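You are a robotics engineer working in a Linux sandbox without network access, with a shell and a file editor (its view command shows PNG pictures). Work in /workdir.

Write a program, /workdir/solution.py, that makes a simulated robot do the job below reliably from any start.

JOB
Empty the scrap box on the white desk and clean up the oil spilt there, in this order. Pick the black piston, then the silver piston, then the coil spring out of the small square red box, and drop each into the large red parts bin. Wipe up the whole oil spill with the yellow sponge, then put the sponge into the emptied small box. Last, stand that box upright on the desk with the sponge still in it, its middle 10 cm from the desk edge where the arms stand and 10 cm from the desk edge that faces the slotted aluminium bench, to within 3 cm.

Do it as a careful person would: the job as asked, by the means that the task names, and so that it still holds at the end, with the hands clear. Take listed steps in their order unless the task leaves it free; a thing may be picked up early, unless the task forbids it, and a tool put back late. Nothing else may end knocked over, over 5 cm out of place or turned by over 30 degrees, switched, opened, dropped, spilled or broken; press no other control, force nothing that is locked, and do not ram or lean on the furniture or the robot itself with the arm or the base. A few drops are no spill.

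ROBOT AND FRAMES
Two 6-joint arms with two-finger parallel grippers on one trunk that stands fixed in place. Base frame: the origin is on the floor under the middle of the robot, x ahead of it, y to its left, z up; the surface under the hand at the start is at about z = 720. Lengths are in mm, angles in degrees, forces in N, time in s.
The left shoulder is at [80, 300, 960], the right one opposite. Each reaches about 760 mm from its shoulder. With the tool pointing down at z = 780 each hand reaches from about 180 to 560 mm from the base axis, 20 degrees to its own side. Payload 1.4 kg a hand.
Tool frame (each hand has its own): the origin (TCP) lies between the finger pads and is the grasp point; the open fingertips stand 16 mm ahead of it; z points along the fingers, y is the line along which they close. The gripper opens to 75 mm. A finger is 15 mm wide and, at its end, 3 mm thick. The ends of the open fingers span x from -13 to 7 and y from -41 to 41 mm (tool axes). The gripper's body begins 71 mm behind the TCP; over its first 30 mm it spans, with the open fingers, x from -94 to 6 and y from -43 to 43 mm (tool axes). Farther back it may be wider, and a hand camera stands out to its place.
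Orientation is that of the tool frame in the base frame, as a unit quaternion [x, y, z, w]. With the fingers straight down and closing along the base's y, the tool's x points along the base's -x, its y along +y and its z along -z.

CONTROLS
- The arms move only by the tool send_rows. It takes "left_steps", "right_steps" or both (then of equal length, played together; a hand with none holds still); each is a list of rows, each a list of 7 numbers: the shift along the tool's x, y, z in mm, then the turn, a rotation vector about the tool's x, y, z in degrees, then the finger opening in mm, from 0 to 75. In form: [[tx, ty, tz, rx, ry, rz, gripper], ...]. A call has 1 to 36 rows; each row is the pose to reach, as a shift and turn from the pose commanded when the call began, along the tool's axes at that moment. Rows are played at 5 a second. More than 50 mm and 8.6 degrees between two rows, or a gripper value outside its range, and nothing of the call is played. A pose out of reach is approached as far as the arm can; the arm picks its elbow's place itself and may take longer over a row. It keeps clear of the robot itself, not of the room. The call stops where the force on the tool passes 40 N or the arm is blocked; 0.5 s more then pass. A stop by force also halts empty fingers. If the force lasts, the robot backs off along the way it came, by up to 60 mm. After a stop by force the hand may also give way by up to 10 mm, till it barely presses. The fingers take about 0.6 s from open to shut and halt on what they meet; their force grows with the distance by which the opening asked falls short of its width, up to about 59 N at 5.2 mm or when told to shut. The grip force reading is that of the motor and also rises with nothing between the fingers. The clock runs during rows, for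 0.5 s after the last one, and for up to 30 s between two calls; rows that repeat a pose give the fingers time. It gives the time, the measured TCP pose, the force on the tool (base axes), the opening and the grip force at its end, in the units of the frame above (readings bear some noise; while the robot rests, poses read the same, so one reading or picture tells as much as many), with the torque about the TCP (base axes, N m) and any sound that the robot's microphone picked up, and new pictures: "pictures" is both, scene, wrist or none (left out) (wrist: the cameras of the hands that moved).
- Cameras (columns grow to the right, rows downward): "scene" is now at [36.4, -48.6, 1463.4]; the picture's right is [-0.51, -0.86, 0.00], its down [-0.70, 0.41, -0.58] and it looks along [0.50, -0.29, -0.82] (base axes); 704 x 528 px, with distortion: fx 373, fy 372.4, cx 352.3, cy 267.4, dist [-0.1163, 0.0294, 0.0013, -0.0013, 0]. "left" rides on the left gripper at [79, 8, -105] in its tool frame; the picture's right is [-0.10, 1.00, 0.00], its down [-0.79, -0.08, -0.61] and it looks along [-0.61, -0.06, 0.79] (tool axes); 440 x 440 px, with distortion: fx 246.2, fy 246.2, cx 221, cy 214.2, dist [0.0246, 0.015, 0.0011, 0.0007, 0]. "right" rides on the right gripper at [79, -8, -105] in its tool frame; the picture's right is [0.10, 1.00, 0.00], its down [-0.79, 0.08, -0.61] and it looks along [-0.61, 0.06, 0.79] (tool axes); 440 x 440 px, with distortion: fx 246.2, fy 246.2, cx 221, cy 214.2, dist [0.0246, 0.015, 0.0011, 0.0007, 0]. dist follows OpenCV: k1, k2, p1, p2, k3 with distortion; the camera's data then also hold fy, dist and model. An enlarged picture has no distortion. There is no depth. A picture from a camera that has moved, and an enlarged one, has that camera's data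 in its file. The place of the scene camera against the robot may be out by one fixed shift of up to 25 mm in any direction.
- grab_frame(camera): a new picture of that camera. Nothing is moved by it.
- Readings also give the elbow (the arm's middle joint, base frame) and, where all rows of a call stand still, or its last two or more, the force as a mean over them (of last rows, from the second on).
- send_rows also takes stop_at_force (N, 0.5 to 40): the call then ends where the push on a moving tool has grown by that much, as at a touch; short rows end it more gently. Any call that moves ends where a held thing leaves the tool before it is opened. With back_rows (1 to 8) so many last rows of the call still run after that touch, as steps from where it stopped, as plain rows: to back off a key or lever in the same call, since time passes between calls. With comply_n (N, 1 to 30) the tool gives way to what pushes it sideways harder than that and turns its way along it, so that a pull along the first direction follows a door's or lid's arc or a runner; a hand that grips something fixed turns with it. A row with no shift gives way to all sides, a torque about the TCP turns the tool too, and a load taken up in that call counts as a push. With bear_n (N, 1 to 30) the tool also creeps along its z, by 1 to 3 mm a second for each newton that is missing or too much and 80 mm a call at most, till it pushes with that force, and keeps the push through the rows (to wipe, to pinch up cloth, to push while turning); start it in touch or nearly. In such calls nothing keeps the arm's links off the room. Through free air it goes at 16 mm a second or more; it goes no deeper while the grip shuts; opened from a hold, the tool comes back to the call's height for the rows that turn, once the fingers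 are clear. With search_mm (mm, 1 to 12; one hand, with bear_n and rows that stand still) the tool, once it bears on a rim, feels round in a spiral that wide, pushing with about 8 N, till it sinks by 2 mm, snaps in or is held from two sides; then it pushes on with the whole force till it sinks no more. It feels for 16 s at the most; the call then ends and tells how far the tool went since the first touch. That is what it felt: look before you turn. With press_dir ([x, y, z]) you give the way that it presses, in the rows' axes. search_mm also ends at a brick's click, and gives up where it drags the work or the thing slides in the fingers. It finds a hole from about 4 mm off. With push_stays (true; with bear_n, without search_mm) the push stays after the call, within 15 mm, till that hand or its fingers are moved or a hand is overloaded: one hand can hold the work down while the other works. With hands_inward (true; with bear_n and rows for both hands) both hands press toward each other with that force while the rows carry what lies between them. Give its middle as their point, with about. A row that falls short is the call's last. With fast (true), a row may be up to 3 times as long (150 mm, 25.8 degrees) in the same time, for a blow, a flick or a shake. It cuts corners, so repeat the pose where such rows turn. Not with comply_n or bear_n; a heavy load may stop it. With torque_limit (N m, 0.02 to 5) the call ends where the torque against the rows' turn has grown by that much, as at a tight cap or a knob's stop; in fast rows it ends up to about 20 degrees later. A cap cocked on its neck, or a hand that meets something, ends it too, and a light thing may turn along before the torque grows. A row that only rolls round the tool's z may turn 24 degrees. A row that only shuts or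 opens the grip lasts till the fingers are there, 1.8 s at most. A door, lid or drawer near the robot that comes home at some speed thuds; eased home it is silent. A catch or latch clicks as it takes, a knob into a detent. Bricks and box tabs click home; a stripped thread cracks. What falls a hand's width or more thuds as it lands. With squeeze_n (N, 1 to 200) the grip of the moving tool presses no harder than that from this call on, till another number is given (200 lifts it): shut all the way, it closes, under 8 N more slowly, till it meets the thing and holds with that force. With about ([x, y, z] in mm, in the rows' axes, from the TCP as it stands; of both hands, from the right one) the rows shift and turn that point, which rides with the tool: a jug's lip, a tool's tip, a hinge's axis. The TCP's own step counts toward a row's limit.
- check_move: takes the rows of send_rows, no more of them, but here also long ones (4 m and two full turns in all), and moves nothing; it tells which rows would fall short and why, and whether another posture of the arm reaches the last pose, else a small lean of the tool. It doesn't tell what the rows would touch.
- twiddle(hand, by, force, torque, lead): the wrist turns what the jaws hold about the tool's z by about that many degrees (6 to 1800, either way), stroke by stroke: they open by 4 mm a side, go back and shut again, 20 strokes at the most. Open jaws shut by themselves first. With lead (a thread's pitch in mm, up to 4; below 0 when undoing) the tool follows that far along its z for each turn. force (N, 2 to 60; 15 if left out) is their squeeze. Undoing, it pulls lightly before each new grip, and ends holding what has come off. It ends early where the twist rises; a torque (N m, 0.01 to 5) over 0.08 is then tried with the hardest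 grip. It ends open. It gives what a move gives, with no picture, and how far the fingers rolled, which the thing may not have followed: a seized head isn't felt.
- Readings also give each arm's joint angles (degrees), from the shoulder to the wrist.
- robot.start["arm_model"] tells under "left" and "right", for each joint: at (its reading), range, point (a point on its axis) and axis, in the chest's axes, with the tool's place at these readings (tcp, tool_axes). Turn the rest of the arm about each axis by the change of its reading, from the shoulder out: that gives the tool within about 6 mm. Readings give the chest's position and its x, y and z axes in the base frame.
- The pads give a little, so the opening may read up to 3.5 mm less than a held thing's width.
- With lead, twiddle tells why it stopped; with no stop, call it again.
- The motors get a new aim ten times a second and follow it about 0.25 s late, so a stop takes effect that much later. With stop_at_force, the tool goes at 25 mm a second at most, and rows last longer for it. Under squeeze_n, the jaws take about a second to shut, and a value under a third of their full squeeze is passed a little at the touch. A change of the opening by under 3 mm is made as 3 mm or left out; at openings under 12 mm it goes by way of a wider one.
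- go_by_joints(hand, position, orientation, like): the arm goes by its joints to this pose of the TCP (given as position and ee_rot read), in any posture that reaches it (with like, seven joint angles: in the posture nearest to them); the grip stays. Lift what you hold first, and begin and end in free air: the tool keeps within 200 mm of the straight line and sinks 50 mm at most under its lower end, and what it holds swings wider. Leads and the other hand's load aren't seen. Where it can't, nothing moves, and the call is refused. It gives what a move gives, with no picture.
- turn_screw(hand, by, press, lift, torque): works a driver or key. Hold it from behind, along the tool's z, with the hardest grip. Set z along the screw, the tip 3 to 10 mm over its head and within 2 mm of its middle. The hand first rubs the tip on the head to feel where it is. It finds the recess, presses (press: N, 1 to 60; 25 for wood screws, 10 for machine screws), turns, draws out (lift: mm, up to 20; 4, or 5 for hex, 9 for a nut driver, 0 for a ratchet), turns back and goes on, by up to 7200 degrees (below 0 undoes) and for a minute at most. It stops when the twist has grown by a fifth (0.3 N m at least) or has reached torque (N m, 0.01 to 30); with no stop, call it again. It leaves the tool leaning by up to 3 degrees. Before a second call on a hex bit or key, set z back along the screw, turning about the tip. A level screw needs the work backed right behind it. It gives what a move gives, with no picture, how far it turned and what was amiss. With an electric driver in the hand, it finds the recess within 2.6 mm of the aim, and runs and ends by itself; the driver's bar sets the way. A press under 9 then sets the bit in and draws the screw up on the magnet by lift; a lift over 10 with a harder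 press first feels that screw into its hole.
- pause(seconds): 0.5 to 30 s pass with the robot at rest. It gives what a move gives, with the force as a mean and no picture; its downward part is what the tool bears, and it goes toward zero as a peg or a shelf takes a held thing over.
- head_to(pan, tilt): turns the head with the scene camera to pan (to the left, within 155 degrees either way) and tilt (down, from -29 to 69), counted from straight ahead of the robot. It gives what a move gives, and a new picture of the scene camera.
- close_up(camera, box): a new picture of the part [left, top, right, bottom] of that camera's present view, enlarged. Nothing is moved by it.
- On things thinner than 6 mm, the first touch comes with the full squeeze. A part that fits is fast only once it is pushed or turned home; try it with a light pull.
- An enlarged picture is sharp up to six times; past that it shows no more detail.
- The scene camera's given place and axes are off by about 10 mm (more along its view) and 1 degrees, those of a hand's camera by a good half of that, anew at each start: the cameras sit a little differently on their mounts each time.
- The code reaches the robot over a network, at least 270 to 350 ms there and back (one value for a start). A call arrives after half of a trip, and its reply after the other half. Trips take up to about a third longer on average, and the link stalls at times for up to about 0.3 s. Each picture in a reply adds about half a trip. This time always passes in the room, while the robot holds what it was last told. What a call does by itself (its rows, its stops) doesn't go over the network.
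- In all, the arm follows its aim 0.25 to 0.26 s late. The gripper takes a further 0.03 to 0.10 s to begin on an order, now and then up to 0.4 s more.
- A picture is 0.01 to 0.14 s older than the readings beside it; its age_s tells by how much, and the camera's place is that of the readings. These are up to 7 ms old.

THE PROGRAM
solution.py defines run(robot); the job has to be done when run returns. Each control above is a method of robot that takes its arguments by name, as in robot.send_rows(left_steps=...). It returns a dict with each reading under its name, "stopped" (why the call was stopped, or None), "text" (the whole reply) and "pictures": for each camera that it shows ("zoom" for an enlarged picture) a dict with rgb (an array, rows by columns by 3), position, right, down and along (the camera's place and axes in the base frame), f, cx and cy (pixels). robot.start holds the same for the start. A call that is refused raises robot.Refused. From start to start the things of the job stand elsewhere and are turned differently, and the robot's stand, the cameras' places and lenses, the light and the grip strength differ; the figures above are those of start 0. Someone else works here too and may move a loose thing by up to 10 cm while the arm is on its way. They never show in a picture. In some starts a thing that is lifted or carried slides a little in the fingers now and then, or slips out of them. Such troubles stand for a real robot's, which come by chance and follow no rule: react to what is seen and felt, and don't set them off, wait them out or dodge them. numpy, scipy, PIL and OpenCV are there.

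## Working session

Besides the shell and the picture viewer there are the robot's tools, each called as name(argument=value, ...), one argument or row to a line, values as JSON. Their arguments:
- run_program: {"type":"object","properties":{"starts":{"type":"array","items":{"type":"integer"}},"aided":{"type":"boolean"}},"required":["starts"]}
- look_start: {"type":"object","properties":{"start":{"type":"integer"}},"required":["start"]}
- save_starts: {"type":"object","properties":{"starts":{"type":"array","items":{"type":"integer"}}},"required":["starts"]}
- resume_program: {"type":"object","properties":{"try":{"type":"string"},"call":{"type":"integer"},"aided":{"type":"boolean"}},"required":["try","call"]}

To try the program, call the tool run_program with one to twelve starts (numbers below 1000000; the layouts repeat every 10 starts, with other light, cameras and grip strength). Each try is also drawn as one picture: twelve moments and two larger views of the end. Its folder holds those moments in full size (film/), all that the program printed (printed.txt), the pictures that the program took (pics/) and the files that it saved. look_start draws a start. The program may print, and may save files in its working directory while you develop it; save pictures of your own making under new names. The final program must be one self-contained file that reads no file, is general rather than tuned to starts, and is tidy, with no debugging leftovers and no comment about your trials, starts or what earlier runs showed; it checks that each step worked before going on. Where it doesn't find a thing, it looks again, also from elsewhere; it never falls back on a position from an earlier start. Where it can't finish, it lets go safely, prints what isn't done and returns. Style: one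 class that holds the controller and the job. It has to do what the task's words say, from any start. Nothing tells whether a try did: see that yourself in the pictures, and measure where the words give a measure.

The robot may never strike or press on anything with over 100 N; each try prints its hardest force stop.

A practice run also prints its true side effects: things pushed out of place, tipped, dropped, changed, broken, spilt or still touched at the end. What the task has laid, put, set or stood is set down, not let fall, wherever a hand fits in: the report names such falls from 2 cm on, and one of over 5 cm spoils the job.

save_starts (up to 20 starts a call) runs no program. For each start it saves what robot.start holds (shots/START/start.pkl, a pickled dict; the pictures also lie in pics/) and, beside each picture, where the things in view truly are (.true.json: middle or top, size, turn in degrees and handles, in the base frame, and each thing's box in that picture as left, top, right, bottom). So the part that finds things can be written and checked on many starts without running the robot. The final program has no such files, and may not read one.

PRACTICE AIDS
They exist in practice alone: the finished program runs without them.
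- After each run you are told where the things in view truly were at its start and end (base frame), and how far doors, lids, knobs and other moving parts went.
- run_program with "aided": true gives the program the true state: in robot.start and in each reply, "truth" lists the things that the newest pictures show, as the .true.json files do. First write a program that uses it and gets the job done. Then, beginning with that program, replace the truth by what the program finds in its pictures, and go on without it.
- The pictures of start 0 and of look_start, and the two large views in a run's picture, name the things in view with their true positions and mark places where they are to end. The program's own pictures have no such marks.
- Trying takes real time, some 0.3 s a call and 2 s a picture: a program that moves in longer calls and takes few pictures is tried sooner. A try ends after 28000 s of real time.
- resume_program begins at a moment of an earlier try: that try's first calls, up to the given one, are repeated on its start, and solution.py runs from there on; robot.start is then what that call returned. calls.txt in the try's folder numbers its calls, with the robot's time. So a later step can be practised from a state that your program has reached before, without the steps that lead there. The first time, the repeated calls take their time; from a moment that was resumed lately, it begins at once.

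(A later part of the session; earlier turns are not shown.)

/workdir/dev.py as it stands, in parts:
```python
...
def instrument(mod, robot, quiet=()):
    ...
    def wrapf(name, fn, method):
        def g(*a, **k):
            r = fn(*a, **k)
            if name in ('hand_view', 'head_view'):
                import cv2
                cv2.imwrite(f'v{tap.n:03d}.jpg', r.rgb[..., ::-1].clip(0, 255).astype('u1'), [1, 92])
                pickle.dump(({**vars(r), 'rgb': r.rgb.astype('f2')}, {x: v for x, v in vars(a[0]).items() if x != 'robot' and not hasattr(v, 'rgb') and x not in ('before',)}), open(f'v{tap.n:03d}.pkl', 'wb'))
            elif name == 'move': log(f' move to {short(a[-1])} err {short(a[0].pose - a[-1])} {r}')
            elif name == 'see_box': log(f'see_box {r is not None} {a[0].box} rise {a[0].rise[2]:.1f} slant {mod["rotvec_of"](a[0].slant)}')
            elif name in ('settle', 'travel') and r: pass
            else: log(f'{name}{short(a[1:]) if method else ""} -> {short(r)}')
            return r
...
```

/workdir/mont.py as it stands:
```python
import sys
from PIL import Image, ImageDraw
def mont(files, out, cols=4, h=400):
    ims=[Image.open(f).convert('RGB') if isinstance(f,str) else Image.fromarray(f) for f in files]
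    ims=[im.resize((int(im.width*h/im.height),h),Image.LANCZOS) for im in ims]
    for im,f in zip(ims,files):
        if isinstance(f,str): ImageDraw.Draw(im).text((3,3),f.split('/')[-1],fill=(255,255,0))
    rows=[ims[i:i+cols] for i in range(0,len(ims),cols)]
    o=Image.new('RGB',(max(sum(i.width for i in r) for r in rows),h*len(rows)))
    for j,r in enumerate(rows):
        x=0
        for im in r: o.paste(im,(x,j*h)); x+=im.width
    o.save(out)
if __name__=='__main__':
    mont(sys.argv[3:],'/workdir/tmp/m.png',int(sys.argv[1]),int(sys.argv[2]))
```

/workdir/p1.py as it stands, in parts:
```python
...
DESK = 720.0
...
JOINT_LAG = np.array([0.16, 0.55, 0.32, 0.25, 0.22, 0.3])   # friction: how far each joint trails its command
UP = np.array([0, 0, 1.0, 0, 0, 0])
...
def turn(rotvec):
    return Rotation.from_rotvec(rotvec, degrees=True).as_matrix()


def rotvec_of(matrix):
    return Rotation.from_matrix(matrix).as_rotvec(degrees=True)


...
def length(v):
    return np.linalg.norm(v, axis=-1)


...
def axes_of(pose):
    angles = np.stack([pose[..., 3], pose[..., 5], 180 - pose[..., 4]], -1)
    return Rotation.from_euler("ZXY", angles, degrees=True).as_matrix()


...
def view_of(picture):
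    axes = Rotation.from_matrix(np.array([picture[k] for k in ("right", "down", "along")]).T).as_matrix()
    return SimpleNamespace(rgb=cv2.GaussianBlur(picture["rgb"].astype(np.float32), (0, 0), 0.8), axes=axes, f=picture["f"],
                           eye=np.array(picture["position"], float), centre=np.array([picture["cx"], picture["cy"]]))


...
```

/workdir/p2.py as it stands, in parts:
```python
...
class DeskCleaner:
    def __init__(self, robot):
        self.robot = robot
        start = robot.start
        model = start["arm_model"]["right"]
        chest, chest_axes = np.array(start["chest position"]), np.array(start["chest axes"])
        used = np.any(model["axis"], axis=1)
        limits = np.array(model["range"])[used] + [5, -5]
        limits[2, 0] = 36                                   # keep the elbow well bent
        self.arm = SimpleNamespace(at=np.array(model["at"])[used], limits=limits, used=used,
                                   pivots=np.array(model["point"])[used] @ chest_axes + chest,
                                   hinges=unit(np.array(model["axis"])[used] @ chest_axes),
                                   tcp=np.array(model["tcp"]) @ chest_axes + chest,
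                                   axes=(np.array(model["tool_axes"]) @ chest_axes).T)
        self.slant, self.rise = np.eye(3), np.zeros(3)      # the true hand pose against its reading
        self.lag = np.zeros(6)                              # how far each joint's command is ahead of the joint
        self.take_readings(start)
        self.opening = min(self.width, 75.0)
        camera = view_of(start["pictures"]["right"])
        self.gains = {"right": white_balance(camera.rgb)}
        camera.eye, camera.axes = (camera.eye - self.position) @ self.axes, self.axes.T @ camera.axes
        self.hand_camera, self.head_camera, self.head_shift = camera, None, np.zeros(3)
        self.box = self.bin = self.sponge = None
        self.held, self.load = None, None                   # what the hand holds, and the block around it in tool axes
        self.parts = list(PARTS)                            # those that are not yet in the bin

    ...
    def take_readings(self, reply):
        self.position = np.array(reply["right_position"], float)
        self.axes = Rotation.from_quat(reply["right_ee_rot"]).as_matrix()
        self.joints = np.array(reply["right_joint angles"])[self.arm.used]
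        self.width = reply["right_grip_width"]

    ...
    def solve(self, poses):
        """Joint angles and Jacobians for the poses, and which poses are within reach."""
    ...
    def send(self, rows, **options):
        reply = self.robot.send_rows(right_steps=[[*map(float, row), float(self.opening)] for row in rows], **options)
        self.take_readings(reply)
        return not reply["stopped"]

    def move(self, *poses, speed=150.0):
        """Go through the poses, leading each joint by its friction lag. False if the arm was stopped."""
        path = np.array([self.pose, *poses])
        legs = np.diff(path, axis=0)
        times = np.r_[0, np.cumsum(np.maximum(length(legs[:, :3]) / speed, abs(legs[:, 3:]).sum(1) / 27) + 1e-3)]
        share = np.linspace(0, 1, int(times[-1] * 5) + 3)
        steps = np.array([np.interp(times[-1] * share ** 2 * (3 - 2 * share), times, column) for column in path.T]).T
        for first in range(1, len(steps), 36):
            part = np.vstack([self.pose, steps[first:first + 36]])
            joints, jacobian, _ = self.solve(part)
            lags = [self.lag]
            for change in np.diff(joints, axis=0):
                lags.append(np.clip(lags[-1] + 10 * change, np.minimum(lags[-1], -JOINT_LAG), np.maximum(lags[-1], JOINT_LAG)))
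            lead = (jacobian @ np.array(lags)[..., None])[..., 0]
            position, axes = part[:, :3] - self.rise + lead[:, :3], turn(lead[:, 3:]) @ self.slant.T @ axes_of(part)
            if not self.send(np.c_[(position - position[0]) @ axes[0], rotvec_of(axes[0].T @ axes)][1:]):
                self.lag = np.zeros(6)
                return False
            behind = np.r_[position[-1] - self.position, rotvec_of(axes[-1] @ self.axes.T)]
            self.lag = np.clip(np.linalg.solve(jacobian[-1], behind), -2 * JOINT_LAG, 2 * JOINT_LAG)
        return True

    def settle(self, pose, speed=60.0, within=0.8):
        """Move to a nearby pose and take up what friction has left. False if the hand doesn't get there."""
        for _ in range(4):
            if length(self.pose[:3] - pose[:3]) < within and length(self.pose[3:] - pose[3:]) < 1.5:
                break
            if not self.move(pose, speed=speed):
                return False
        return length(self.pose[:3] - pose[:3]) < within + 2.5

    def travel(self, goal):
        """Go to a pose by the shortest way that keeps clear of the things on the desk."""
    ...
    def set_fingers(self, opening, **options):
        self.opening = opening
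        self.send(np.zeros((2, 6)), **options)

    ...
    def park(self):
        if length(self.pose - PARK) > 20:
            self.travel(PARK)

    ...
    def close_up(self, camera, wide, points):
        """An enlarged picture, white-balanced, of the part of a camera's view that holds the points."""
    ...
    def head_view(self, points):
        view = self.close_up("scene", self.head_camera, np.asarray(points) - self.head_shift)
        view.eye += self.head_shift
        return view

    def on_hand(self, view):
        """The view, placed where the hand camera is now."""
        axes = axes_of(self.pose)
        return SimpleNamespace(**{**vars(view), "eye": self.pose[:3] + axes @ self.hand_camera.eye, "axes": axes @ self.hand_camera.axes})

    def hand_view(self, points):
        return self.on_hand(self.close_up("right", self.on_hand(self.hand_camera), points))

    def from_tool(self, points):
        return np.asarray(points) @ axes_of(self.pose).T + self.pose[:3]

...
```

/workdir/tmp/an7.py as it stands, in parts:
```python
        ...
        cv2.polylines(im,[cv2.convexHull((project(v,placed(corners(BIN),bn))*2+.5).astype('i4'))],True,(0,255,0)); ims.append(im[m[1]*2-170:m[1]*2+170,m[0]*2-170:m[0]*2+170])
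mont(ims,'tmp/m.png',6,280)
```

View /workdir/start0/pics/000_scene.png

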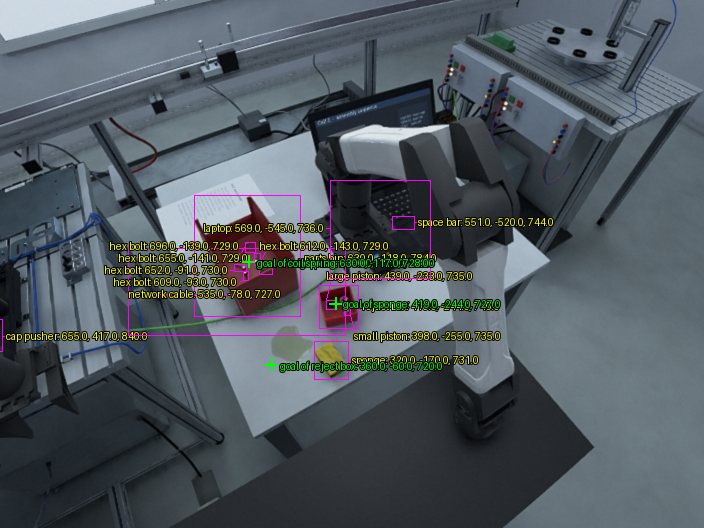

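```bash
cd /workdir && sed -n 175,420p runs/005_start0/log.txt | grep -v -e "^fit_block" -e "^refine" -e "^locate" | cut -c1-150
```

```text
see_box True [ 420.7 -243.3  720.   -14.9] rise 3.6 slant [ 0.2  3.3 -0. ]
  #56 send_rows[2] t=90.7 p=[397.6, -254.9, 787.1] F=[1.5, 0.6, 0.0] w=13.3/0.0 
 move to [ 398.3 -255.   792.   -14.6    0.     0. ] err [-0.7  0.1 -1.3 -0.1  0.   0.1] True
  #57 send_rows[2] t=91.9 p=[397.4, -254.5, 787.2] F=[-1.6, -0.4, -0.3] w=13.3/0.1 
 move to [ 398.3 -255.   792.   -14.6    0.     0. ] err [-0.9  0.5 -1.2  0.2 -0.1  0.1] True
  #58 send_rows[2] t=93.2 p=[398.2, -254.9, 789.0] F=[-1.2, -0.7, -0.7] w=13.3/0.0 
 move to [ 398.3 -255.   792.   -14.6    0.     0. ] err [-0.1  0.1  0.6 -0.1  0.   0. ] True
  #59 send_rows[4] t=94.8 p=[401.0, -255.0, 768.0] F=[-0.5, -0.2, 2.6] w=13.3/0.0 
   TRUTH coil spring [ 425. -235.  732.    0.    0.] 162.0 
 move to [ 398.3 -255.   768.   -14.6    0.     0. ] err [ 2.7 -0.   3.6 -0.   0.7  0.2] True
  #60 send_rows[2] t=96.0 p=[396.3, -254.3, 763.7] F=[-0.9, -0.9, 2.9] w=13.3/0.1 
 move to [ 398.3 -255.   768.   -14.6    0.     0. ] err [-2.   0.7 -0.7  0.  -0.4 -0. ] True
  #61 send_rows[2] t=97.2 p=[399.4, -254.9, 765.3] F=[-3.6, -0.3, -0.9] w=13.3/0.0 
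 move to [ 398.3 -255.   768.   -14.6    0.     0. ] err [ 1.1  0.1  0.9 -0.1  0.   0. ] True
  #62 send_rows[2] t=98.5 p=[399.9, -254.4, 764.3] F=[3.5, 1.1, -0.8] w=13.3/0.1 
 move to [ 398.3 -255.   768.   -14.6    0.     0. ] err [ 1.6  0.6 -0.1  0.2  0.4  0.2] True
  #63 close_up right [162, 104, 366, 308]
see_box True [ 421.1 -242.8  720.   -14.7] rise 3.9 slant [-0.1  3.6 -0. ]
  #64 send_rows[2] t=100.3 p=[399.2, -254.2, 764.9] F=[4.6, 0.3, -1.4] w=13.3/0.1 
 move to [ 398.8 -254.6  768.   -14.3    0.     0. ] err [ 0.4  0.4  0.8 -0.2  0.   0.2] True
  #65 send_rows[2] t=101.5 p=[398.2, -253.5, 762.9] F=[1.1, 0.0, 0.0] w=13.3/0.1 
 move to [ 398.8 -254.6  768.   -14.3    0.     0. ] err [-0.6  1.1 -1.2  0.2  0.   0.3] True
  #66 send_rows[2] t=102.8 p=[398.8, -254.6, 764.7] F=[-1.0, -0.2, -1.4] w=13.3/0.0 
 move to [ 398.8 -254.6  768.   -14.3    0.     0. ] err [ 0.  -0.   0.6 -0.3 -0.   0. ] True
home_in([ 406.7 -252.6  752.   -14.8    0.     0. ], [ 429.2 -241.   720.   -15.1], fn, (40.00, 16)) -> [ 398.8 -254.6  752.   -14.3    0.     0. ]
  #67 send_rows[4] t=104.4 p=[400.3, -253.5, 751.2] F=[0.0, -1.0, 1.6] w=13.3/0.1 
 move to [ 398.8 -254.6  752.   -14.3    0.     0. ] err [ 1.5  1.1  3.1  0.2  0.4 -0. ] True
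  #68 send_rows[2] t=105.7 p=[398.6, -253.9, 747.4] F=[0.8, 0.0, 2.1] w=13.3/0.1 
 move to [ 398.8 -254.6  752.   -14.3    0.     0. ] err [-0.2  0.7 -0.7  0.1  0.1  0.1] True
  #69 send_rows[2] t=107.3 p=[398.5, -254.3, 746.8] F=[0.7, 0.8, 2.9] w=6.5/48.9 
  #70 send_rows[7] t=109.5 p=[398.8, -253.3, 803.8] F=[0.5, 0.0, -2.7] w=6.5/49.2 
   TRUTH small piston [ 398. -255.  791.    0.    1.] 163.0 
 move to [ 398.8 -254.6  807.   -14.3    0.     0. ] err [0.  1.3 0.7 0.3 0.2 0. ] True
pick_part(silver piston, 0) -> True
plan_drop() -> [ 607.4 -120.5  807.    17.4   25.     0. ]
  #71 send_rows[26] t=116.7 p=[610.9, -119.7, 903.6] F=[-11.5, -4.1, -2.8] w=6.5/49.0 
   TRUTH small piston [ 613. -124.  886.    0.   26.] -165.0 
 move to [ 607.4 -120.5  900.    17.4   25.     0. ] err [ 3.5  0.8  7.5 -0.3  0.9  0. ] True
  #72 close_up scene [134, 115, 603, 467]
bin_stays() -> True
  #73 send_rows[8] t=119.7 p=[606.2, -119.1, 802.7] F=[-0.3, 0.6, 2.6] w=6.5/48.8 
   TRUTH small piston [ 610. -124.  786.    0.   25.] -164.0 
 move to [ 607.4 -120.5  807.    17.4   25.     0. ] err [-1.2  1.4 -0.4  0.5 -0.   0. ] True
over_bin() -> True
over_bin() -> True
  #74 send_rows[2] t=121.1 p=[605.5, -119.2, 800.8] F=[0.8, -0.4, 1.2] w=35.3/0.2 
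   TRUTH small piston [ 596. -126.  736.    0.    1.] 170.0 
  #75 send_rows[5] t=123.0 p=[605.9, -119.1, 900.8] F=[-12.3, -4.4, -1.6] w=35.3/0.0 
 move to [ 605.5 -119.2  900.    18.    24.7   -0.1] err [0.4 0.1 4.7 0.  0.7 0. ] True
drop_into_bin() -> True
scrap_part(silver piston) -> None
  #76 send_rows[16] t=127.4 p=[448.6, -240.0, 798.7] F=[-4.7, 0.9, 1.5] w=35.3/0.0 
 move to [ 449.4 -241.2  801.5  -21.     0.     0. ] err [-0.8  1.2  1.1 -0.  -0.1  0. ] True
look_at([ 421.1 -242.8  720.   -14.7], 58, 0) -> None
  #77 close_up right [103, 21, 310, 228]
see_box True [ 421.1 -244.3  720.   -15.3] rise 3.1 slant [0.7 2.4 0. ]
look_into_box(0) -> <view>
match_part -> (coil spring, False, [ 427.6 -235.3  724.     0. ], 0.84, 0.80)
parts_in_box(<view>) -> {coil spring: (coil spring, False, [ 427.6 -235.3  724.     0. ], 0.84, 0.80)}
plan_pinch((coil spring, False, [ 427.6 -235.3  724.     0. ], 0.84, 0.80), dict_values([])) -> ([ 427.9 -232.3  745.7  -95.     8.     0. ], 25.00)
  #78 send_rows[2] t=130.4 p=[449.5, -239.7, 798.9] F=[-2.9, 0.0, 0.3] w=25.5/0.0 
  #79 send_rows[17] t=134.8 p=[423.7, -232.0, 787.9] F=[5.5, 0.2, -1.6] w=25.5/0.1 
 move to [ 427.9 -232.3  792.   -95.     8.     0. ] err [-4.2  0.3 -1.   0.2  0.1 -0.6] True
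  #80 send_rows[2] t=136.1 p=[426.1, -232.7, 788.2] F=[-0.9, 0.1, 1.6] w=25.5/0.1 
 move to [ 427.9 -232.3  792.   -95.     8.     0. ] err [-1.8 -0.4 -0.7 -0.4  0.2 -0.3] True
  #81 send_rows[2] t=137.3 p=[430.1, -232.1, 789.1] F=[-0.5, -0.5, 0.9] w=25.5/0.0 
 move to [ 427.9 -232.3  792.   -95.     8.     0. ] err [ 2.2  0.2  0.2 -0.1 -0.4  0.5] True
  #82 send_rows[2] t=138.6 p=[428.6, -231.0, 789.1] F=[-0.6, 0.0, 0.7] w=25.5/0.0 
 move to [ 427.9 -232.3  792.   -95.     8.     0. ] err [ 0.7  1.3  0.2 -0.  -0.3  0.1] True
  #83 send_rows[2] t=139.8 p=[424.1, -234.2, 787.7] F=[3.2, 1.5, -1.6] w=25.5/0.1 
 move to [ 427.9 -232.3  792.   -95.     8.     0. ] err [-3.8 -1.9 -1.2 -0.1  0.4 -0.7] True
settle([ 427.9 -232.3  792.   -95.     8.     0. ]) -> False
home_in([ 427.9 -232.3  745.7  -95.     8.     0. ], [ 421.1 -244.3  720.   -15.3], fn, (46.32, 16)) -> None
  #84 send_rows[3] t=141.2 p=[420.7, -233.8, 816.5] F=[-1.8, 0.9, -1.8] w=25.5/0.1 
 move to [ 424.1 -234.2  820.8  -95.1    8.4   -0.7] err [-3.4  0.4 -1.2  0.   0.  -0.7] True
pick_part(coil spring, 0) -> False
  #85 send_rows[17] t=145.8 p=[449.7, -241.7, 799.9] F=[-0.4, -0.1, 0.5] w=25.5/0.1 
 move to [ 449.4 -242.8  801.5  -21.2    0.     0. ] err [ 0.3  1.1  1.5 -0.1  0.1  0.2] True
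look_at([ 421.1 -244.3  720.   -15.3], 58, 0) -> None
  #86 close_up right [102, 18, 310, 226]
see_box True [ 420.7 -242.6  720.   -14.9] rise 3.1 slant [0.6 2.5 0. ]
look_into_box(0) -> <view>
match_part -> (coil spring, False, [ 427.2 -233.6  724.     0. ], 0.85, 0.84)
parts_in_box(<view>) -> {coil spring: (coil spring, False, [ 427.2 -233.6  724.     0. ], 0.85, 0.84)}
plan_pinch((coil spring, False, [ 427.2 -233.6  724.     0. ], 0.85, 0.84), dict_values([])) -> ([ 427.4 -230.6  745.7  -94.7    8.     0. ], 25.00)
  #87 send_rows[2] t=148.3 p=[449.6, -241.6, 799.7] F=[-2.0, -0.5, 0.7] w=25.5/0.1 
  #88 send_rows[17] t=152.8 p=[425.1, -229.5, 788.5] F=[5.8, 0.5, -1.3] w=25.5/0.0 
 move to [ 427.4 -230.6  792.   -94.7    8.     0. ] err [-2.3  1.1 -0.4  0.1  0.1 -0.4] True
  #89 send_rows[2] t=154.0 p=[426.8, -230.7, 788.7] F=[1.4, 1.4, -0.5] w=25.5/0.0 
 move to [ 427.4 -230.6  792.   -94.7    8.     0. ] err [-0.6 -0.1 -0.2 -0.  -0.1 -0. ] True
  #90 close_up right [136, 68, 327, 259]
see_box True [ 418.4 -242.8  720.   -14.7] rise 1.5 slant [1.7 3.  0. ]
  #91 send_rows[2] t=155.8 p=[423.0, -229.9, 789.5] F=[3.3, -0.2, -1.9] w=25.5/0.1 
 move to [ 425.1 -230.8  792.   -94.5    8.     0. ] err [-2.1  0.9 -1.  -0.2 -0.1 -0.4] True
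  #92 send_rows[2] t=157.0 p=[425.1, -231.3, 790.8] F=[1.8, 0.5, -1.3] w=25.5/0.1 
 move to [ 425.1 -230.8  792.   -94.5    8.     0. ] err [ 0.  -0.5  0.3 -0.2  0.2  0.2] True
  #93 send_rows[4] t=158.6 p=[422.5, -231.2, 761.1] F=[-1.4, -0.1, 1.2] w=25.5/0.0 
 move to [ 425.1 -230.8  761.7  -94.5    8.     0. ] err [-2.6 -0.4  0.9  0.  -0.  -0. ] True
  #94 send_rows[2] t=159.8 p=[419.9, -231.3, 756.9] F=[-3.9, -1.2, 2.1] w=25.5/0.0 
 move to [ 425.1 -230.8  761.7  -94.5    8.     0. ] err [-5.2 -0.5 -3.3 -0.   0.3 -0.9] True
  #95 send_rows[2] t=161.0 p=[426.6, -230.4, 761.5] F=[-0.3, -0.3, -3.3] w=25.5/0.1 
 move to [ 425.1 -230.8  761.7  -94.5    8.     0. ] err [ 1.5  0.4  1.3  0.  -0.   0.3] True
  #96 send_rows[2] t=162.2 p=[422.1, -231.4, 757.7] F=[-3.1, -0.4, 1.5] w=25.5/0.0 
 move to [ 425.1 -230.8  761.7  -94.5    8.     0. ] err [-3.  -0.6 -2.5 -0.1 -0.1 -0.3] True
settle([ 425.1 -230.8  761.7  -94.5    8.     0. ]) -> False
home_in([ 427.4 -230.6  745.7  -94.7    8.     0. ], [ 420.7 -242.6  720.   -14.9], fn, (46.32, 16)) -> None
  #97 send_rows[3] t=163.6 p=[421.2, -231.7, 787.7] F=[2.5, 0.8, -3.5] w=25.5/0.0 
 move to [ 422.1 -231.4  789.2  -94.7    7.9   -0.3] err [-0.9 -0.3  0.   0.1  0.  -0.3] True
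pick_part(coil spring, 0) -> False
  #98 send_rows[36] t=172.0 p=[407.8, -215.0, 799.5] F=[2.0, 0.1, -1.9] w=25.5/0.1 
 move to [ 409.5 -215.9  801.5   84.1    0.     0. ] err [-1.7  0.9 -0.5 -0.1  0.   0.1] True
look_at([ 418.4 -242.8  720.   -14.7], 58, 70) -> None
  #99 close_up right [118, 10, 328, 221]
see_box True [ 421.5 -235.   720.   -15.1] rise 0.5 slant [ 0.3  2.5 -0. ]
look_into_box(70) -> <view>
match_part -> (coil spring, False, [ 427.5 -225.5  724.     0. ], 0.86, 0.90)
parts_in_box(<view>) -> {coil spring: (coil spring, False, [ 427.5 -225.5  724.     0. ], 0.86, 0.90)}
plan_pinch((coil spring, False, [ 427.5 -225.5  724.     0. ], 0.86, 0.90), dict_values([])) -> ([ 425.7 -231.   744.4   71.5   24.     0. ], 25.00)
  #100 send_rows[2] t=174.6 p=[407.9, -215.0, 799.6] F=[0.8, -0.3, -1.3] w=25.5/0.1 
  #101 send_rows[9] t=177.6 p=[424.6, -230.7, 791.5] F=[5.7, 1.2, -1.7] w=25.5/0.0 
 move to [ 425.7 -231.   792.    71.5   24.     0. ] err [-1.1  0.3 -0.  -0.1 -0.2 -0.1] True
  #102 send_rows[2] t=178.8 p=[423.6, -231.0, 790.7] F=[-4.5, 0.9, 0.7] w=25.5/0.1 
 move to [ 425.7 -231.   792.    71.5   24.     0. ] err [-2.1 -0.  -0.8 -0.1  0.   0.3] True
  #103 send_rows[2] t=180.2 p=[427.9, -230.1, 793.7] F=[2.5, 0.5, -0.1] w=25.5/0.1 
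 move to [ 425.7 -231.   792.    71.5   24.     0. ] err [ 2.2  0.9  2.2  0.2  0.  -0.2] True
  #104 send_rows[2] t=181.4 p=[425.0, -230.1, 791.3] F=[0.3, -0.5, 2.8] w=25.5/0.1 
 move to [ 425.7 -231.   792.    71.5   24.     0. ] err [-0.7  0.9 -0.2 -0.1  0.   0.3] True
  #105 send_rows[2] t=182.7 p=[424.5, -231.1, 790.6] F=[6.0, -0.3, -1.8] w=25.5/0.1 
 move to [ 425.7 -231.   792.    71.5   24.     0. ] err [-1.2 -0.1 -0.9 -0.1  0.  -0.1] True
  #106 close_up right [116, 0, 364, 247]
see_box True [ 423.2 -238.6  720.   -15.2] rise -0.6 slant [-0.2  3.  -0. ]
  #107 send_rows[2] t=184.5 p=[425.7, -234.7, 793.2] F=[3.0, 1.4, -3.5] w=25.5/0.0 
 move to [ 427.3 -234.7  792.    71.3   24.     0. ] err [-1.6 -0.   0.6 -0.2 -0.3 -0. ] True
  #108 send_rows[2] t=185.7 p=[427.2, -235.2, 793.5] F=[-3.5, 1.3, 0.1] w=25.5/0.0 
 move to [ 427.3 -234.7  792.    71.3   24.     0. ] err [-0.1 -0.5  0.9  0.   0.3 -0. ] True
  #109 send_rows[2] t=186.9 p=[428.5, -234.3, 793.9] F=[-2.0, -0.2, 0.7] w=25.5/0.1 
 move to [ 427.3 -234.7  792.    71.3   24.     0. ] err [ 1.2  0.4  1.3 -0.1 -0.1 -0.1] True
  #110 send_rows[2] t=188.2 p=[428.7, -235.5, 793.4] F=[1.1, 0.9, 1.5] w=25.5/0.1 
 move to [ 427.3 -234.7  792.    71.3   24.     0. ] err [ 1.4 -0.8  0.8  0.1  0.  -0.2] True
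  #111 close_up right [124, 0, 370, 245]
see_box True [ 423.3 -239.5  720.   -15.1] rise 0.1 slant [-0.2  2.7 -0. ]
  #112 send_rows[2] t=190.0 p=[426.7, -235.5, 791.6] F=[-2.1, -0.1, -0.3] w=25.5/0.0 
 move to [ 427.4 -235.5  792.    71.4   24.     0. ] err [-0.7  0.  -0.3 -0.1 -0.1  0. ] True
  #113 send_rows[4] t=191.6 p=[427.2, -235.8, 760.9] F=[-2.0, -0.6, 3.7] w=25.5/0.2 
 move to [ 427.4 -235.5  760.4   71.4   24.     0. ] err [-0.2 -0.3  0.6 -0.1  0.1 -0.1] True
  #114 close_up right [99, 15, 387, 304]
see_box True [ 423.  -239.3  720.   -15.5] rise -0.1 slant [-0.4  3.2 -0. ]
home_in([ 425.7 -231.   744.4   71.5   24.     0. ], [ 421.5 -235.   720.   -15.1], fn, (47.56, 16)) -> [ 427.2 -235.4  744.4   71.1   24.     0. ]
  #115 send_rows[4] t=193.8 p=[425.4, -234.4, 742.9] F=[-1.0, -0.2, 2.4] w=25.5/0.1 
 move to [ 427.2 -235.4  744.4   71.1   24.     0. ] err [-1.8  1.  -1.7  0.  -0.1  0.4] True
  #116 send_rows[2] t=195.1 p=[426.9, -235.4, 744.1] F=[3.5, 1.0, -2.5] w=25.5/0.1 
 move to [ 427.2 -235.4  744.4   71.1   24.     0. ] err [-0.3 -0.  -0.5  0.1  0.   0. ] True
  #117 send_rows[2] t=196.9 p=[427.8, -235.6, 745.2] F=[0.6, 0.4, -0.6] w=14.4/22.4 
  #118 send_rows[8] t=199.3 p=[426.4, -234.7, 806.4] F=[0.2, -0.1, -1.6] w=14.4/21.9 
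   TRUTH coil spring [ 424. -236.  793.    0.    1.] 164.0 
 move to [ 427.2 -235.4  807.    71.1   24.     0. ] err [-0.8  0.7 -0.7  0.3  0.1 -0.1] True
pick_part(coil spring, 70) -> True
plan_drop() -> [ 607.4 -120.5  807.    17.4   25.     0. ]
  #119 send_rows[20] t=205.4 p=[607.0, -120.5, 898.8] F=[-10.7, -3.2, -2.4] w=14.4/22.5 
   TRUTH coil spring [ 602. -128.  875.    0.    2.] 110.0 
 move to [ 607.4 -120.5  900.    17.4   25.     0. ] err [-0.4  0.  -1.3  0.3 -0.2  0.2] True
  #120 close_up scene [134, 115, 603, 467]
   TRUTH coil spring [ 606. -126.  883.    0.    2.] 110.0 
bin_stays() -> True
  #121 send_rows[7] t=208.5 p=[603.7, -120.4, 798.4] F=[-8.8, -3.3, 0.2] w=14.4/22.4 
   TRUTH coil spring [ 604. -126.  782.    0.    2.] 110.0 
 move to [ 607.4 -120.5  807.    17.4   25.     0. ] err [-3.7  0.1 -8.7 -0.4 -1.2  0.1] True
over_bin() -> True
over_bin() -> True
  #122 send_rows[2] t=209.9 p=[603.8, -120.3, 798.8] F=[-3.3, -2.3, -0.2] w=35.3/0.0 
   TRUTH coil spring [ 660. -104.  733.    0.   90.] 119.0 
  #123 send_rows[5] t=211.8 p=[606.9, -119.3, 904.9] F=[-9.6, -3.4, -1.4] w=35.3/0.1 
   TRUTH coil spring [ 676. -134.  733.    0.   90.] 117.0 
 move to [ 603.8 -120.3  900.    16.9   23.8    0.2] err [3.1 1.  4.8 0.2 1.  0.1] True
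drop_into_bin() -> True
scrap_part(coil spring) -> None
  #124 send_rows[19] t=216.8 p=[300.5, -418.9, 958.4] F=[-5.6, 1.7, -2.0] w=35.3/0.1 
 move to [ 300. -420.  960.  -25.   15.    0.] err [ 0.5  1.1 -1.7  0.3 -0.7  0.1] True
  #125 close_up scene [134, 115, 603, 467]
survey() -> <view>
  #126 send_rows[2] t=219.1 p=[300.1, -419.8, 958.5] F=[-1.8, 2.0, 0.0] w=58.5/0.0 
  #127 send_rows[11] t=222.5 p=[316.4, -167.8, 798.2] F=[-1.4, -1.5, 2.7] w=58.5/0.0 
 move to [ 316.2 -168.   797.8    3.4   20.     0. ] err [0.2 0.2 0.2 0.1 0.  0.1] True
  #128 close_up right [134, 9, 344, 219]
sight_sponge() -> [ 322.1 -162.6  720.4    4. ]
  #129 send_rows[2] t=224.5 p=[317.4, -163.2, 799.3] F=[-3.7, -3.0, 1.4] w=58.5/0.3 
 move to [ 316.9 -163.   799.3    4.    20.     0. ] err [ 0.5 -0.2 -0.1 -0.1  0.  -0.1] True
  #130 close_up right [135, 9, 346, 220]
sight_sponge() -> [ 322.  -162.5  720.8    4. ]
  #131 send_rows[2] t=226.3 p=[315.6, -162.6, 799.9] F=[3.0, 2.4, -0.9] w=58.5/0.1 
 move to [ 316.9 -162.9  799.7    4.    20.     0. ] err [-1.3  0.3  0.1  0.4 -0.1  0. ] True
  #132 send_rows[2] t=227.5 p=[318.0, -162.7, 800.3] F=[-3.0, -2.3, 0.6] w=58.5/0.0 
 move to [ 316.9 -162.9  799.7    4.    20.     0. ] err [1.1 0.2 0.5 0.  0.  0.1] True
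  #133 send_rows[2] t=228.7 p=[317.7, -161.7, 800.1] F=[3.4, 1.1, -0.4] w=58.5/0.1 
 move to [ 316.9 -162.9  799.7    4.    20.     0. ] err [ 0.8  1.2  0.3  0.1  0.2 -0.1] True
  #134 send_rows[2] t=229.9 p=[315.9, -163.8, 799.6] F=[2.1, 2.4, -1.6] w=58.5/0.1 
 move to [ 316.9 -162.9  799.7    4.    20.     0. ] err [-1.  -0.9 -0.2  0.1 -0.3  0.1] True
  #135 send_rows[4] t=231.6 p=[316.0, -162.8, 768.5] F=[0.2, -0.1, 2.4] w=58.5/0.1 
 move to [ 316.9 -162.9  768.7    4.    20.     0. ] err [-0.9  0.1 -0.3  0.1 -0.3  0.1] True
  #136 send_rows[2] t=232.8 p=[316.0, -162.7, 768.5] F=[4.8, 1.4, -1.7] w=58.5/0.0 
 move to [ 316.9 -162.9  768.7    4.    20.     0. ] err [-0.9  0.2 -0.3  0.2  0.  -0.2] True
  #137 send_rows[2] t=234.0 p=[317.6, -161.8, 769.2] F=[-0.8, 0.4, -2.7] w=58.5/0.1 
 move to [ 316.9 -162.9  768.7    4.    20.     0. ] err [ 0.7  1.1  0.4 -0.   0.   0.4] True
  #138 send_rows[2] t=235.2 p=[316.2, -162.9, 769.1] F=[1.9, 1.6, -1.3] w=58.5/0.0 
 move to [ 316.9 -162.9  768.7    4.    20.     0. ] err [-0.7 -0.   0.3  0.5 -0.3 -0.1] True
  #139 close_up right [120, 26, 361, 267]
sight_sponge() -> [ 322.1 -162.2  720.8    3.9]
  #140 send_rows[2] t=237.0 p=[315.0, -163.3, 768.0] F=[0.3, 0.7, 1.0] w=58.5/0.1 
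 move to [ 316.9 -162.6  768.7    3.9   20.     0. ] err [-1.9 -0.7 -0.9  0.2 -0.3  0.1] True
  #141 send_rows[2] t=238.2 p=[316.3, -163.0, 768.2] F=[-1.4, -1.8, 0.7] w=58.5/0.0 
 move to [ 316.9 -162.6  768.7    3.9   20.     0. ] err [-0.6 -0.4 -0.7 -0.  -0.1 -0.1] True
  #142 send_rows[2] t=239.4 p=[318.9, -162.9, 769.7] F=[1.6, 0.6, -3.4] w=58.5/0.2 
 move to [ 316.9 -162.6  768.7    3.9   20.     0. ] err [ 2.  -0.3  0.8  0.1  0.1 -0. ] True
  #143 send_rows[2] t=240.6 p=[317.8, -162.0, 769.6] F=[3.4, 1.2, -4.1] w=58.5/0.1 
 move to [ 316.9 -162.6  768.7    3.9   20.     0. ] err [ 0.9  0.6  0.7  0.1  0.2 -0.1] True
```

```bash
cd /workdir && tail -12 runs/005_start0/log.txt | cut -c1-170; tail -8 runs/005_start0/calls.txt | cut -c1-200; cat > exp.py <<'EOF'

def run(robot):
    import pickle
    np.set_printoptions(suppress=True, precision=1, linewidth=200)
    f = open('log.txt', 'w')
    j = DeskCleaner(robot)
    rng = np.random.default_rng(1)
    data = []
    def move2(goal, rows_min, gain, rest, speed=60):
        start = j.pose
        n = max(rows_min, int(max(length((goal-start)[:3]) / speed, abs((goal-start)[3:]).sum()/27) * 5) + 2)
        s = np.linspace(0, 1, n + 1); s = s*s*(3-2*s)
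        part = start + s[:, None] * (goal - start)
        joints, jac, _ = j.solve(part)
        lags = [j.lag]; L = JOINT_LAG * gain
        for change in np.diff(joints, axis=0):
            lags.append(np.clip(lags[-1] + 10 * change, np.minimum(lags[-1], -L), np.maximum(lags[-1], L)))
        lead = (jac @ np.array(lags)[..., None])[..., 0]
        position, axes = part[:, :3] + lead[:, :3], turn(lead[:, 3:]) @ axes_of(part)
        rows = np.c_[(position - position[0]) @ axes[0], rotvec_of(axes[0].T @ axes)][1:]
        rows = np.vstack([rows] + [rows[-1:]] * rest)
        q0 = j.joints
        j.send(rows)
        e0 = j.pose - goal
        j.take_readings(robot.pause(seconds=0.5))
        e1 = j.pose - goal
        behind = np.r_[position[-1] - j.position, rotvec_of(axes[-1] @ j.axes.T)]
        raw = np.linalg.solve(jac[-1], behind)
        data.append(dict(mode=(rows_min, gain, rest), start=start, goal=goal, e0=e0, e1=e1, raw=raw, lag0=j.lag, want=lags[-1], dq=joints[-1]-joints[0]))
        j.lag = np.clip(raw, -2 * JOINT_LAG, 2 * JOINT_LAG)
        f.write(f'{rows_min} {gain} {rest} d {goal-start} e0 {e0} e1 {e1} lag {np.round(raw*100)}\n'); f.flush()
    print(robot.check_move(right_steps=[[0,0,0,0,0,0,70]])['text'])
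    for base in ([420, -240, 800, -15, 0, 0], [500, -300, 820, -60, 25, 0]):
        base = np.array(base, float)
        j.move(base + 40 * UP); j.move(base)
        for mode in ((2, 1, 0), (6, 1, 1), (6, 0.7, 1), (10, 1, 1)):
            for k in range(10):
                move2(base + np.r_[rng.uniform(-2, 2, 3), 0, 0, 0], *mode)
            for k in range(3):
                move2(base + 24 * UP, *mode)
                move2(base + np.r_[rng.uniform(-2, 2, 2), 0, 0, 0, 0], *mode)
    pickle.dump(data, open('data.pkl', 'wb'))
EOF
cat p1.py p2.py exp.py > solution.py
```

```text
 move to [ 316.9 -162.6  768.7    3.9   20.     0. ] err [ 0.9  0.6  0.7  0.1  0.2 -0.1] True
home_in([ 316.2 -168.   742.8    3.4   20.     0. ], [ 321.3 -167.7  718.9    3.4], fn, (55, 24)) -> [ 316.9 -162.6  744.7    3.9   20.     0. ]
  #144 send_rows[5] t=242.5 p=[315.9, -163.4, 744.1] F=[0.0, 1.4, 3.6] w=58.5/0.0 
 move to [ 316.9 -162.6  744.7    3.9   20.     0. ] err [-1.  -0.8 -0.8 -0.  -0.3 -0. ] True
  #145 send_rows[2] t=243.7 p=[316.1, -163.6, 744.4] F=[0.5, 0.8, -2.2] w=58.5/0.1 
 move to [ 316.9 -162.6  744.7    3.9   20.     0. ] err [-0.8 -1.  -0.5  0.1 -0.2 -0.2] True
  #146 send_rows[2] t=248.1 p=[318.6, -162.2, 746.7] F=[2.6, 1.4, -0.1] w=16.0/9.8 
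  #147 send_rows[4] t=249.7 p=[316.8, -162.7, 769.7] F=[2.0, -0.1, -4.0] w=14.4/10.1 
   TRUTH sponge [ 319. -171.  753.    0.    0.]  [[293.0, -194.0, 745.0], [347.0, -192.0, 745.0], [345.0, -147.0, 745.0], [291.0, -150.0, 745.0]]
 move to [ 318.6 -162.2  771.6    3.9   20.6    0.1] err [-1.8 -0.5 -2.   0.2 -0.5 -0.4] True
pick_sponge() -> None
  #148 close_up right [120, 23, 362, 266]
141 238.2 s send_rows
142 239.4 s send_rows
143 240.6 s send_rows
144 242.5 s send_rows
145 243.7 s send_rows
146 248.1 s send_rows
147 249.7 s send_rows
148 250.0 s close_up
```

run_program(
  starts=[0],
  aided=true,
)

```text
start 0: the program ran to its end; ended at 457 s after 261 calls; force stops 0; side effects: none; picture: runs/006_start0/film.png
truly, at the start (base frame, mm): large piston middle [439.0, -233.0, 735.0], turned 163.0 degrees; parts bin middle [630.0, -118.0, 784.0], turned 93.0 degrees; small piston middle [398.0, -255.0, 735.0], turned 163.0 degrees; coil spring middle [429.0, -265.0, 732.0], turned 163.0 degrees; sponge middle [320.0, -170.0, 731.0]; reject box middle [419.0, -244.0, 740.0], turned 163.0 degrees; white desk top [520.0, -150.0, 720.0], turned -180.0 degrees; cap pusher middle [655.0, 417.0, 840.0], slid to 0.0 (shut 0.0, open 74.0); space bar middle [551.0, -520.0, 744.0], slid to -0.0 (shut 0.0, open 2.0); network cable middle [535.0, -78.0, 727.0]; hex bolt middle [612.0, -143.0, 729.0], turned 102.0 degrees; hex bolt middle [609.0, -93.0, 730.0], turned 169.0 degrees; hex bolt middle [655.0, -141.0, 729.0], turned -32.0 degrees; laptop middle [569.0, -545.0, 736.0], turned -93.0 degrees; hex bolt middle [652.0, -91.0, 730.0], turned 35.0 degrees; hex bolt middle [696.0, -139.0, 729.0], turned -166.0 degrees
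truly, at the end (base frame, mm): large piston middle [439.0, -233.0, 735.0], turned 163.0 degrees; parts bin middle [630.0, -118.0, 784.0], turned 93.0 degrees; small piston middle [398.0, -255.0, 735.0], turned 163.0 degrees; coil spring middle [429.0, -265.0, 732.0], turned 163.0 degrees; sponge middle [320.0, -170.0, 731.0]; reject box middle [419.0, -244.0, 740.0], turned 163.0 degrees; white desk top [520.0, -150.0, 720.0], turned -180.0 degrees; escape key middle [654.0, -403.0, 744.0], slid to -0.0 (shut 0.0, open 2.0); hex bolt middle [612.0, -143.0, 729.0], turned 102.0 degrees; space bar middle [551.0, -520.0, 744.0], slid to -0.0 (shut 0.0, open 2.0); hex bolt middle [655.0, -141.0, 729.0], turned -32.0 degrees; network cable middle [535.0, -78.0, 727.0]; hex bolt middle [609.0, -93.0, 730.0], turned 169.0 degrees; hex bolt middle [652.0, -91.0, 730.0], turned 35.0 degrees; hex bolt middle [696.0, -139.0, 729.0], turned -166.0 degrees; laptop middle [569.0, -545.0, 736.0], turned -93.0 degrees
truly, parts that move: cap pusher slides from 0 (shut) to 74 (open) mm: 0 at the start, 0 to 0 on the way, 0 at the end; space bar slides from 0 (shut) to 2 (open) mm: -0 at the start, -0 to -0 on the way, -0 at the end; escape key slides from 0 (shut) to 2 (open) mm: -0 at the start, -0 to -0 on the way, -0 at the end
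every row is in reach
```

```bash
cd /workdir && cat > tmp/an8.py <<'EOF'
import pickle, numpy as np
np.set_printoptions(suppress=True, precision=2, linewidth=200)
d=pickle.load(open('runs/006_start0/data.pkl','rb'))
for half in (d[:64],d[64:]):
  for m in sorted(set(x['mode'] for x in half)):
    for big in (0,1):
        s=[x for x in half if x['mode']==m and (np.linalg.norm((x['goal']-x['start'])[:3])>12)==big]
        e0=np.array([x['e0'][:3] for x in s]); e1=np.array([x['e1'][:3] for x in s])
        print(m,big,len(s),'rms',np.sqrt((e1**2).mean(0)),'max',abs(e1).max(0),'after-move',abs(e1-e0).max(0))
import matplotlib; matplotlib.use('Agg'); import matplotlib.pyplot as plt
fig,ax=plt.subplots(2,6,figsize=(18,7))
for r,half in enumerate((d[:64],d[64:])):
  for k in range(6):
    for m,c in zip(sorted(set(x['mode'] for x in half)),'rgbk'):
        s=[x for x in half if x['mode']==m]
        ax[r,k].plot([np.clip(x['dq'][k]+x['want'][k]-x['raw'][k],-1.5,1.5) for x in s],[x['raw'][k] for x in s],c+'.')
    ax[r,k].grid()
plt.tight_layout(); plt.savefig('tmp/m.png',dpi=80)
EOF
python3 tmp/an8.py
```

```text
(2, 1, 0) 0 10 rms [1.36 0.68 1.29] max [3.81 1.55 2.68] after-move [0.3 0.2 0.3]
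(2, 1, 0) 1 6 rms [0.49 0.54 0.73] max [0.75 1.2  1.4 ] after-move [0.3 0.2 0.2]
(6, 0.7, 1) 0 10 rms [1.04 0.57 1.38] max [1.9  1.35 2.56] after-move [0.1 0.1 0.1]
(6, 0.7, 1) 1 6 rms [1.1  0.39 2.52] max [1.9 0.6 3.2] after-move [0.1 0.3 0.9]
(6, 1, 1) 0 10 rms [0.6  0.74 0.9 ] max [0.95 1.37 1.68] after-move [0.1 0.1 0. ]
(6, 1, 1) 1 6 rms [0.36 0.52 1.52] max [0.7 0.9 1.8] after-move [0.1 0.  0.1]
(10, 1, 1) 0 10 rms [1.49 0.28 0.44] max [2.86 0.6  0.85] after-move [0.1 0.1 0.1]
(10, 1, 1) 1 6 rms [0.99 0.52 1.6 ] max [1.6 1.  2.3] after-move [0.1 0.1 0.1]
(2, 1, 0) 0 10 rms [1.16 0.95 1.07] max [2.02 1.37 2.18] after-move [0.3 0.3 0.2]
(2, 1, 0) 1 6 rms [0.83 0.66 1.6 ] max [1.39 1.03 2.1 ] after-move [0.3 0.1 0.2]
(6, 0.7, 1) 0 10 rms [2.47 0.32 2.1 ] max [5.38 0.69 3.92] after-move [0.1 0.3 0.1]
(6, 0.7, 1) 1 6 rms [1.51 0.34 3.95] max [1.94 0.5  5.9 ] after-move [0.1 0.4 0.1]
(6, 1, 1) 0 10 rms [1.45 0.44 1.21] max [2.41 0.83 1.9 ] after-move [0.1 0.  0.2]
(6, 1, 1) 1 6 rms [0.86 0.58 1.94] max [1.4 0.7 2.6] after-move [0.1 0.1 0.1]
(10, 1, 1) 0 10 rms [1.8  0.79 1.41] max [4.05 1.57 3.11] after-move [0.1 0.1 0.1]
(10, 1, 1) 1 6 rms [0.8  0.89 2.58] max [1.3 1.4 3.9] after-move [0.1 0.  0.2]Traceback (most recent call last):
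  File "/workdir/tmp/an8.py", line 10, in <module>
    import matplotlib; matplotlib.use('Agg'); import matplotlib.pyplot as plt
    ^^^^^^^^^^^^^^^^^
ModuleNotFoundError: No module named 'matplotlib'
```

```bash
cd /workdir && python3 mont.py 2 440 runs/005_start0/v125.jpg runs/005_start0/v148.jpg runs/005_start0/v139.jpg runs/005_start0/v008.jpg; ls runs/005_start0 runs/005_start0/film | head -70 | tr '\n' ' '; python3 -c "
import json
d=json.load(open('shots/0/pics/000_scene.true.json'))
print([ (t['name']) for t in (d if isinstance(d,list) else d.get('things',d))])"
```

```text
runs/005_start0: calls.txt film film.png log.txt pics printed.txt solution.py v003.jpg v003.pkl v006.jpg v006.pkl v008.jpg v008.pkl v009.jpg v009.pkl v011.jpg v011.pkl v013.jpg v013.pkl v014.jpg v014.pkl v016.jpg v016.pkl v021.jpg v021.pkl v027.jpg v027.pkl v038.jpg v038.pkl v043.jpg v043.pkl v050.jpg v050.pkl v055.jpg v055.pkl v063.jpg v063.pkl v072.jpg v072.pkl v077.jpg v077.pkl v086.jpg v086.pkl v090.jpg v090.pkl v099.jpg v099.pkl v106.jpg v106.pkl v111.jpg v111.pkl v114.jpg v114.pkl v120.jpg v120.pkl v125.jpg v125.pkl v128.jpg v128.pkl v130.jpg v130.pkl v139.jpg v139.pkl v148.jpg v148.pkl  runs/005_start0/film: 00_0s.png 01_17s.png ['large piston', 'parts bin', 'small piston', 'coil spring', 'sponge', 'reject box', 'white desk', 'cap pusher', 'space bar', 'network cable', 'hex bolt', 'hex bolt', 'hex bolt', 'laptop', 'hex bolt', 'hex bolt']
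```

View /workdir/tmp/m.png

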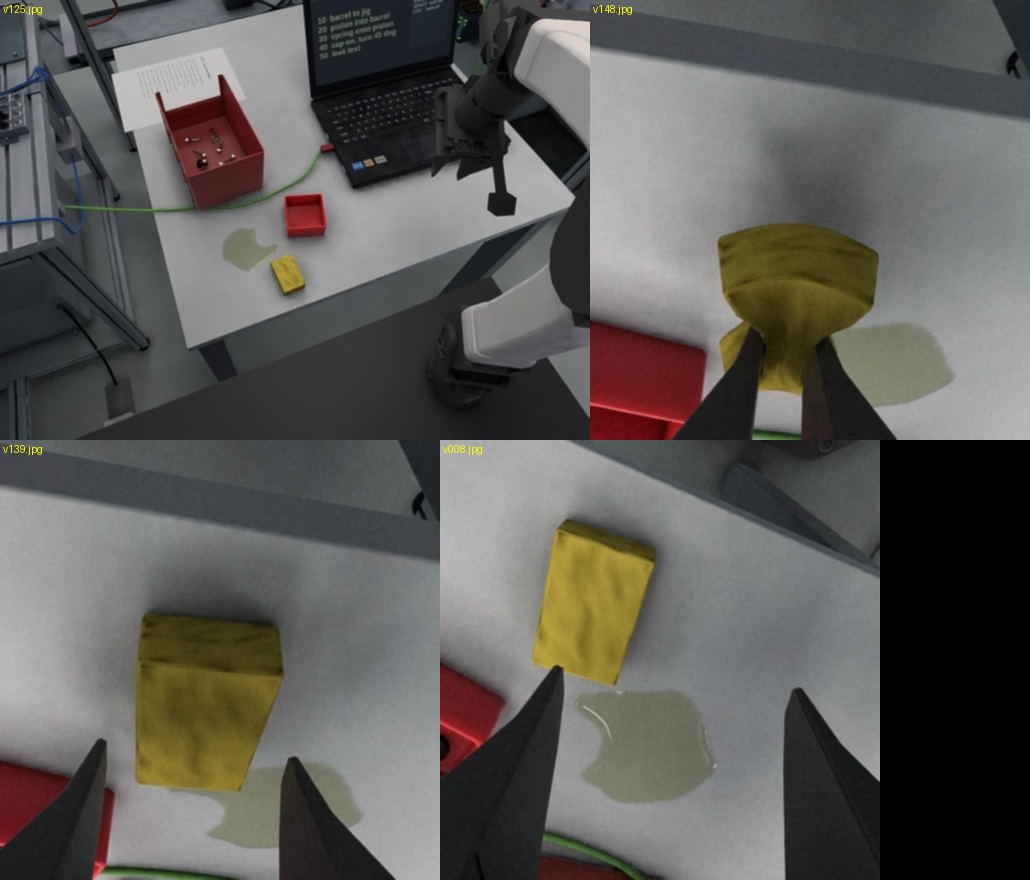

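```bash
cd /workdir && python3 - <<'EOF'
import re
s=open('p2.py').read()
s=s.replace('''        share = np.linspace(0, 1, int(times[-1] * 5) + 3)
''','''        share = np.r_[np.linspace(0, 1, int(times[-1] * 5) + 6), 1, 1]
''')
s=s.replace('''    def settle(self, pose, speed=60.0, within=0.8):
        """Move to a nearby pose and take up what friction has left. False if the hand doesn't get there."""
        for _ in range(4):''','''    def settle(self, pose, speed=60.0, within=1.8):
        """Move to a nearby pose and take up what friction has left. False if the hand doesn't get there."""
        for _ in range(3):''')
s=s.replace("< within + 2.5","< within + 4")
s=s.replace('''        return self.on_hand(self.close_up("right", self.on_hand(self.hand_camera), points))
''','''        view = self.close_up("right", self.on_hand(self.hand_camera), points)
        self.axes = view.axes @ self.hand_camera.axes.T     # the picture's readings are newer than the last move's
        self.position = view.eye - self.axes @ self.camera_mount
        return self.on_hand(view)
''')
s=s.replace('''        self.hand_camera, self.head_camera, self.head_shift = camera, None, np.zeros(3)
''','''        self.hand_camera, self.camera_mount = camera, camera.eye
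        self.head_camera, self.head_shift = None, np.zeros(3)
''')
open('p2.py','w').write(s)
d=open('dev.py').read()
d=d.replace("""{x: v for x, v in vars(a[0]).items() if x != 'robot' and not hasattr(v, 'rgb') and x not in ('before',)})""","""state(a[0]))""")
d+='''
def state(job):
    from types import SimpleNamespace
    return {x: SimpleNamespace(**{**vars(v), 'rgb': v.rgb.shape}) if hasattr(v, 'rgb') else v for x, v in vars(job).items() if x != 'robot'}
def restore(mod, tap, start, pkl):
    from types import SimpleNamespace
    job = mod['DeskCleaner'](SimpleNamespace(start=pickle.load(open(f'/workdir/shots/{start % 10}/start.pkl', 'rb'))))
    for x, v in pickle.load(open(pkl, 'rb'))[1].items():
        if hasattr(v, 'rgb'): v.rgb = np.zeros(v.rgb, 'f4')
        setattr(job, x, v)
    job.robot = tap
    if tap is not None: job.take_readings(tap.pause(seconds=0.5))
    return job
def load_view(pkl):
    from types import SimpleNamespace
    v = SimpleNamespace(**pickle.load(open(pkl, 'rb'))[0]); v.rgb = v.rgb.astype('f4'); return v
'''
open('dev.py','w').write(d)
EOF
cat > exp.py <<'EOF'

def run(robot):
    import sys; sys.path.insert(0, '/workdir')
    import dev
    tap, log = dev.instrument(globals(), robot)
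    j = dev.restore(globals(), tap, 0, '/workdir/runs/005_start0/v139.pkl')
    j.hand_camera.eye = np.array([83.8, -11.6, -103.5])
    j.head_camera = view_of(tap.grab_frame(camera="scene")["pictures"]["scene"])
    j.set_fingers(22.0, squeeze_n=200)
    grip = j.pose
    j.held, j.load = "sponge", ((-38, -23, -8), (38, 23, 32))
    j.move(grip + 25 * UP)
    around = np.array([[x, y, DESK] for x in (300, 520) for y in (-200, 0)])
    def hv(): j.hand_view(j.from_tool([[x, y, z] for x in (-45, 45) for y in (-40, 40) for z in (0, 40)]))
    hv()
    j.park(); j.head_view(around)
    for x, depth in ((440, 2), (385, 8), (410, 16)):
        a = np.r_[x, -30, grip[2], 0, 20, 0]
        j.travel(a + 30 * UP)
        j.move(a, speed=50)
        lag = j.lag
        down = j.axes.T @ [0, 0, -depth]; way = j.axes.T @ [0, -125, 0]
        j.send([np.r_[down * s, 0, 0, 0] for s in (0.5, 1, 1, 1)])
        j.send([np.r_[way * s, 0, 0, 0] for s in np.r_[np.linspace(0.1, 1, 10), 1, 1]])
        hv()
        j.send([np.r_[-down * s, 0, 0, 0] for s in (0.5, 1)])
        j.move(j.pose + 50 * UP)
        j.park(); j.head_view(around)
EOF
cat p1.py p2.py exp.py > solution.py
```

```text
(no output)
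```

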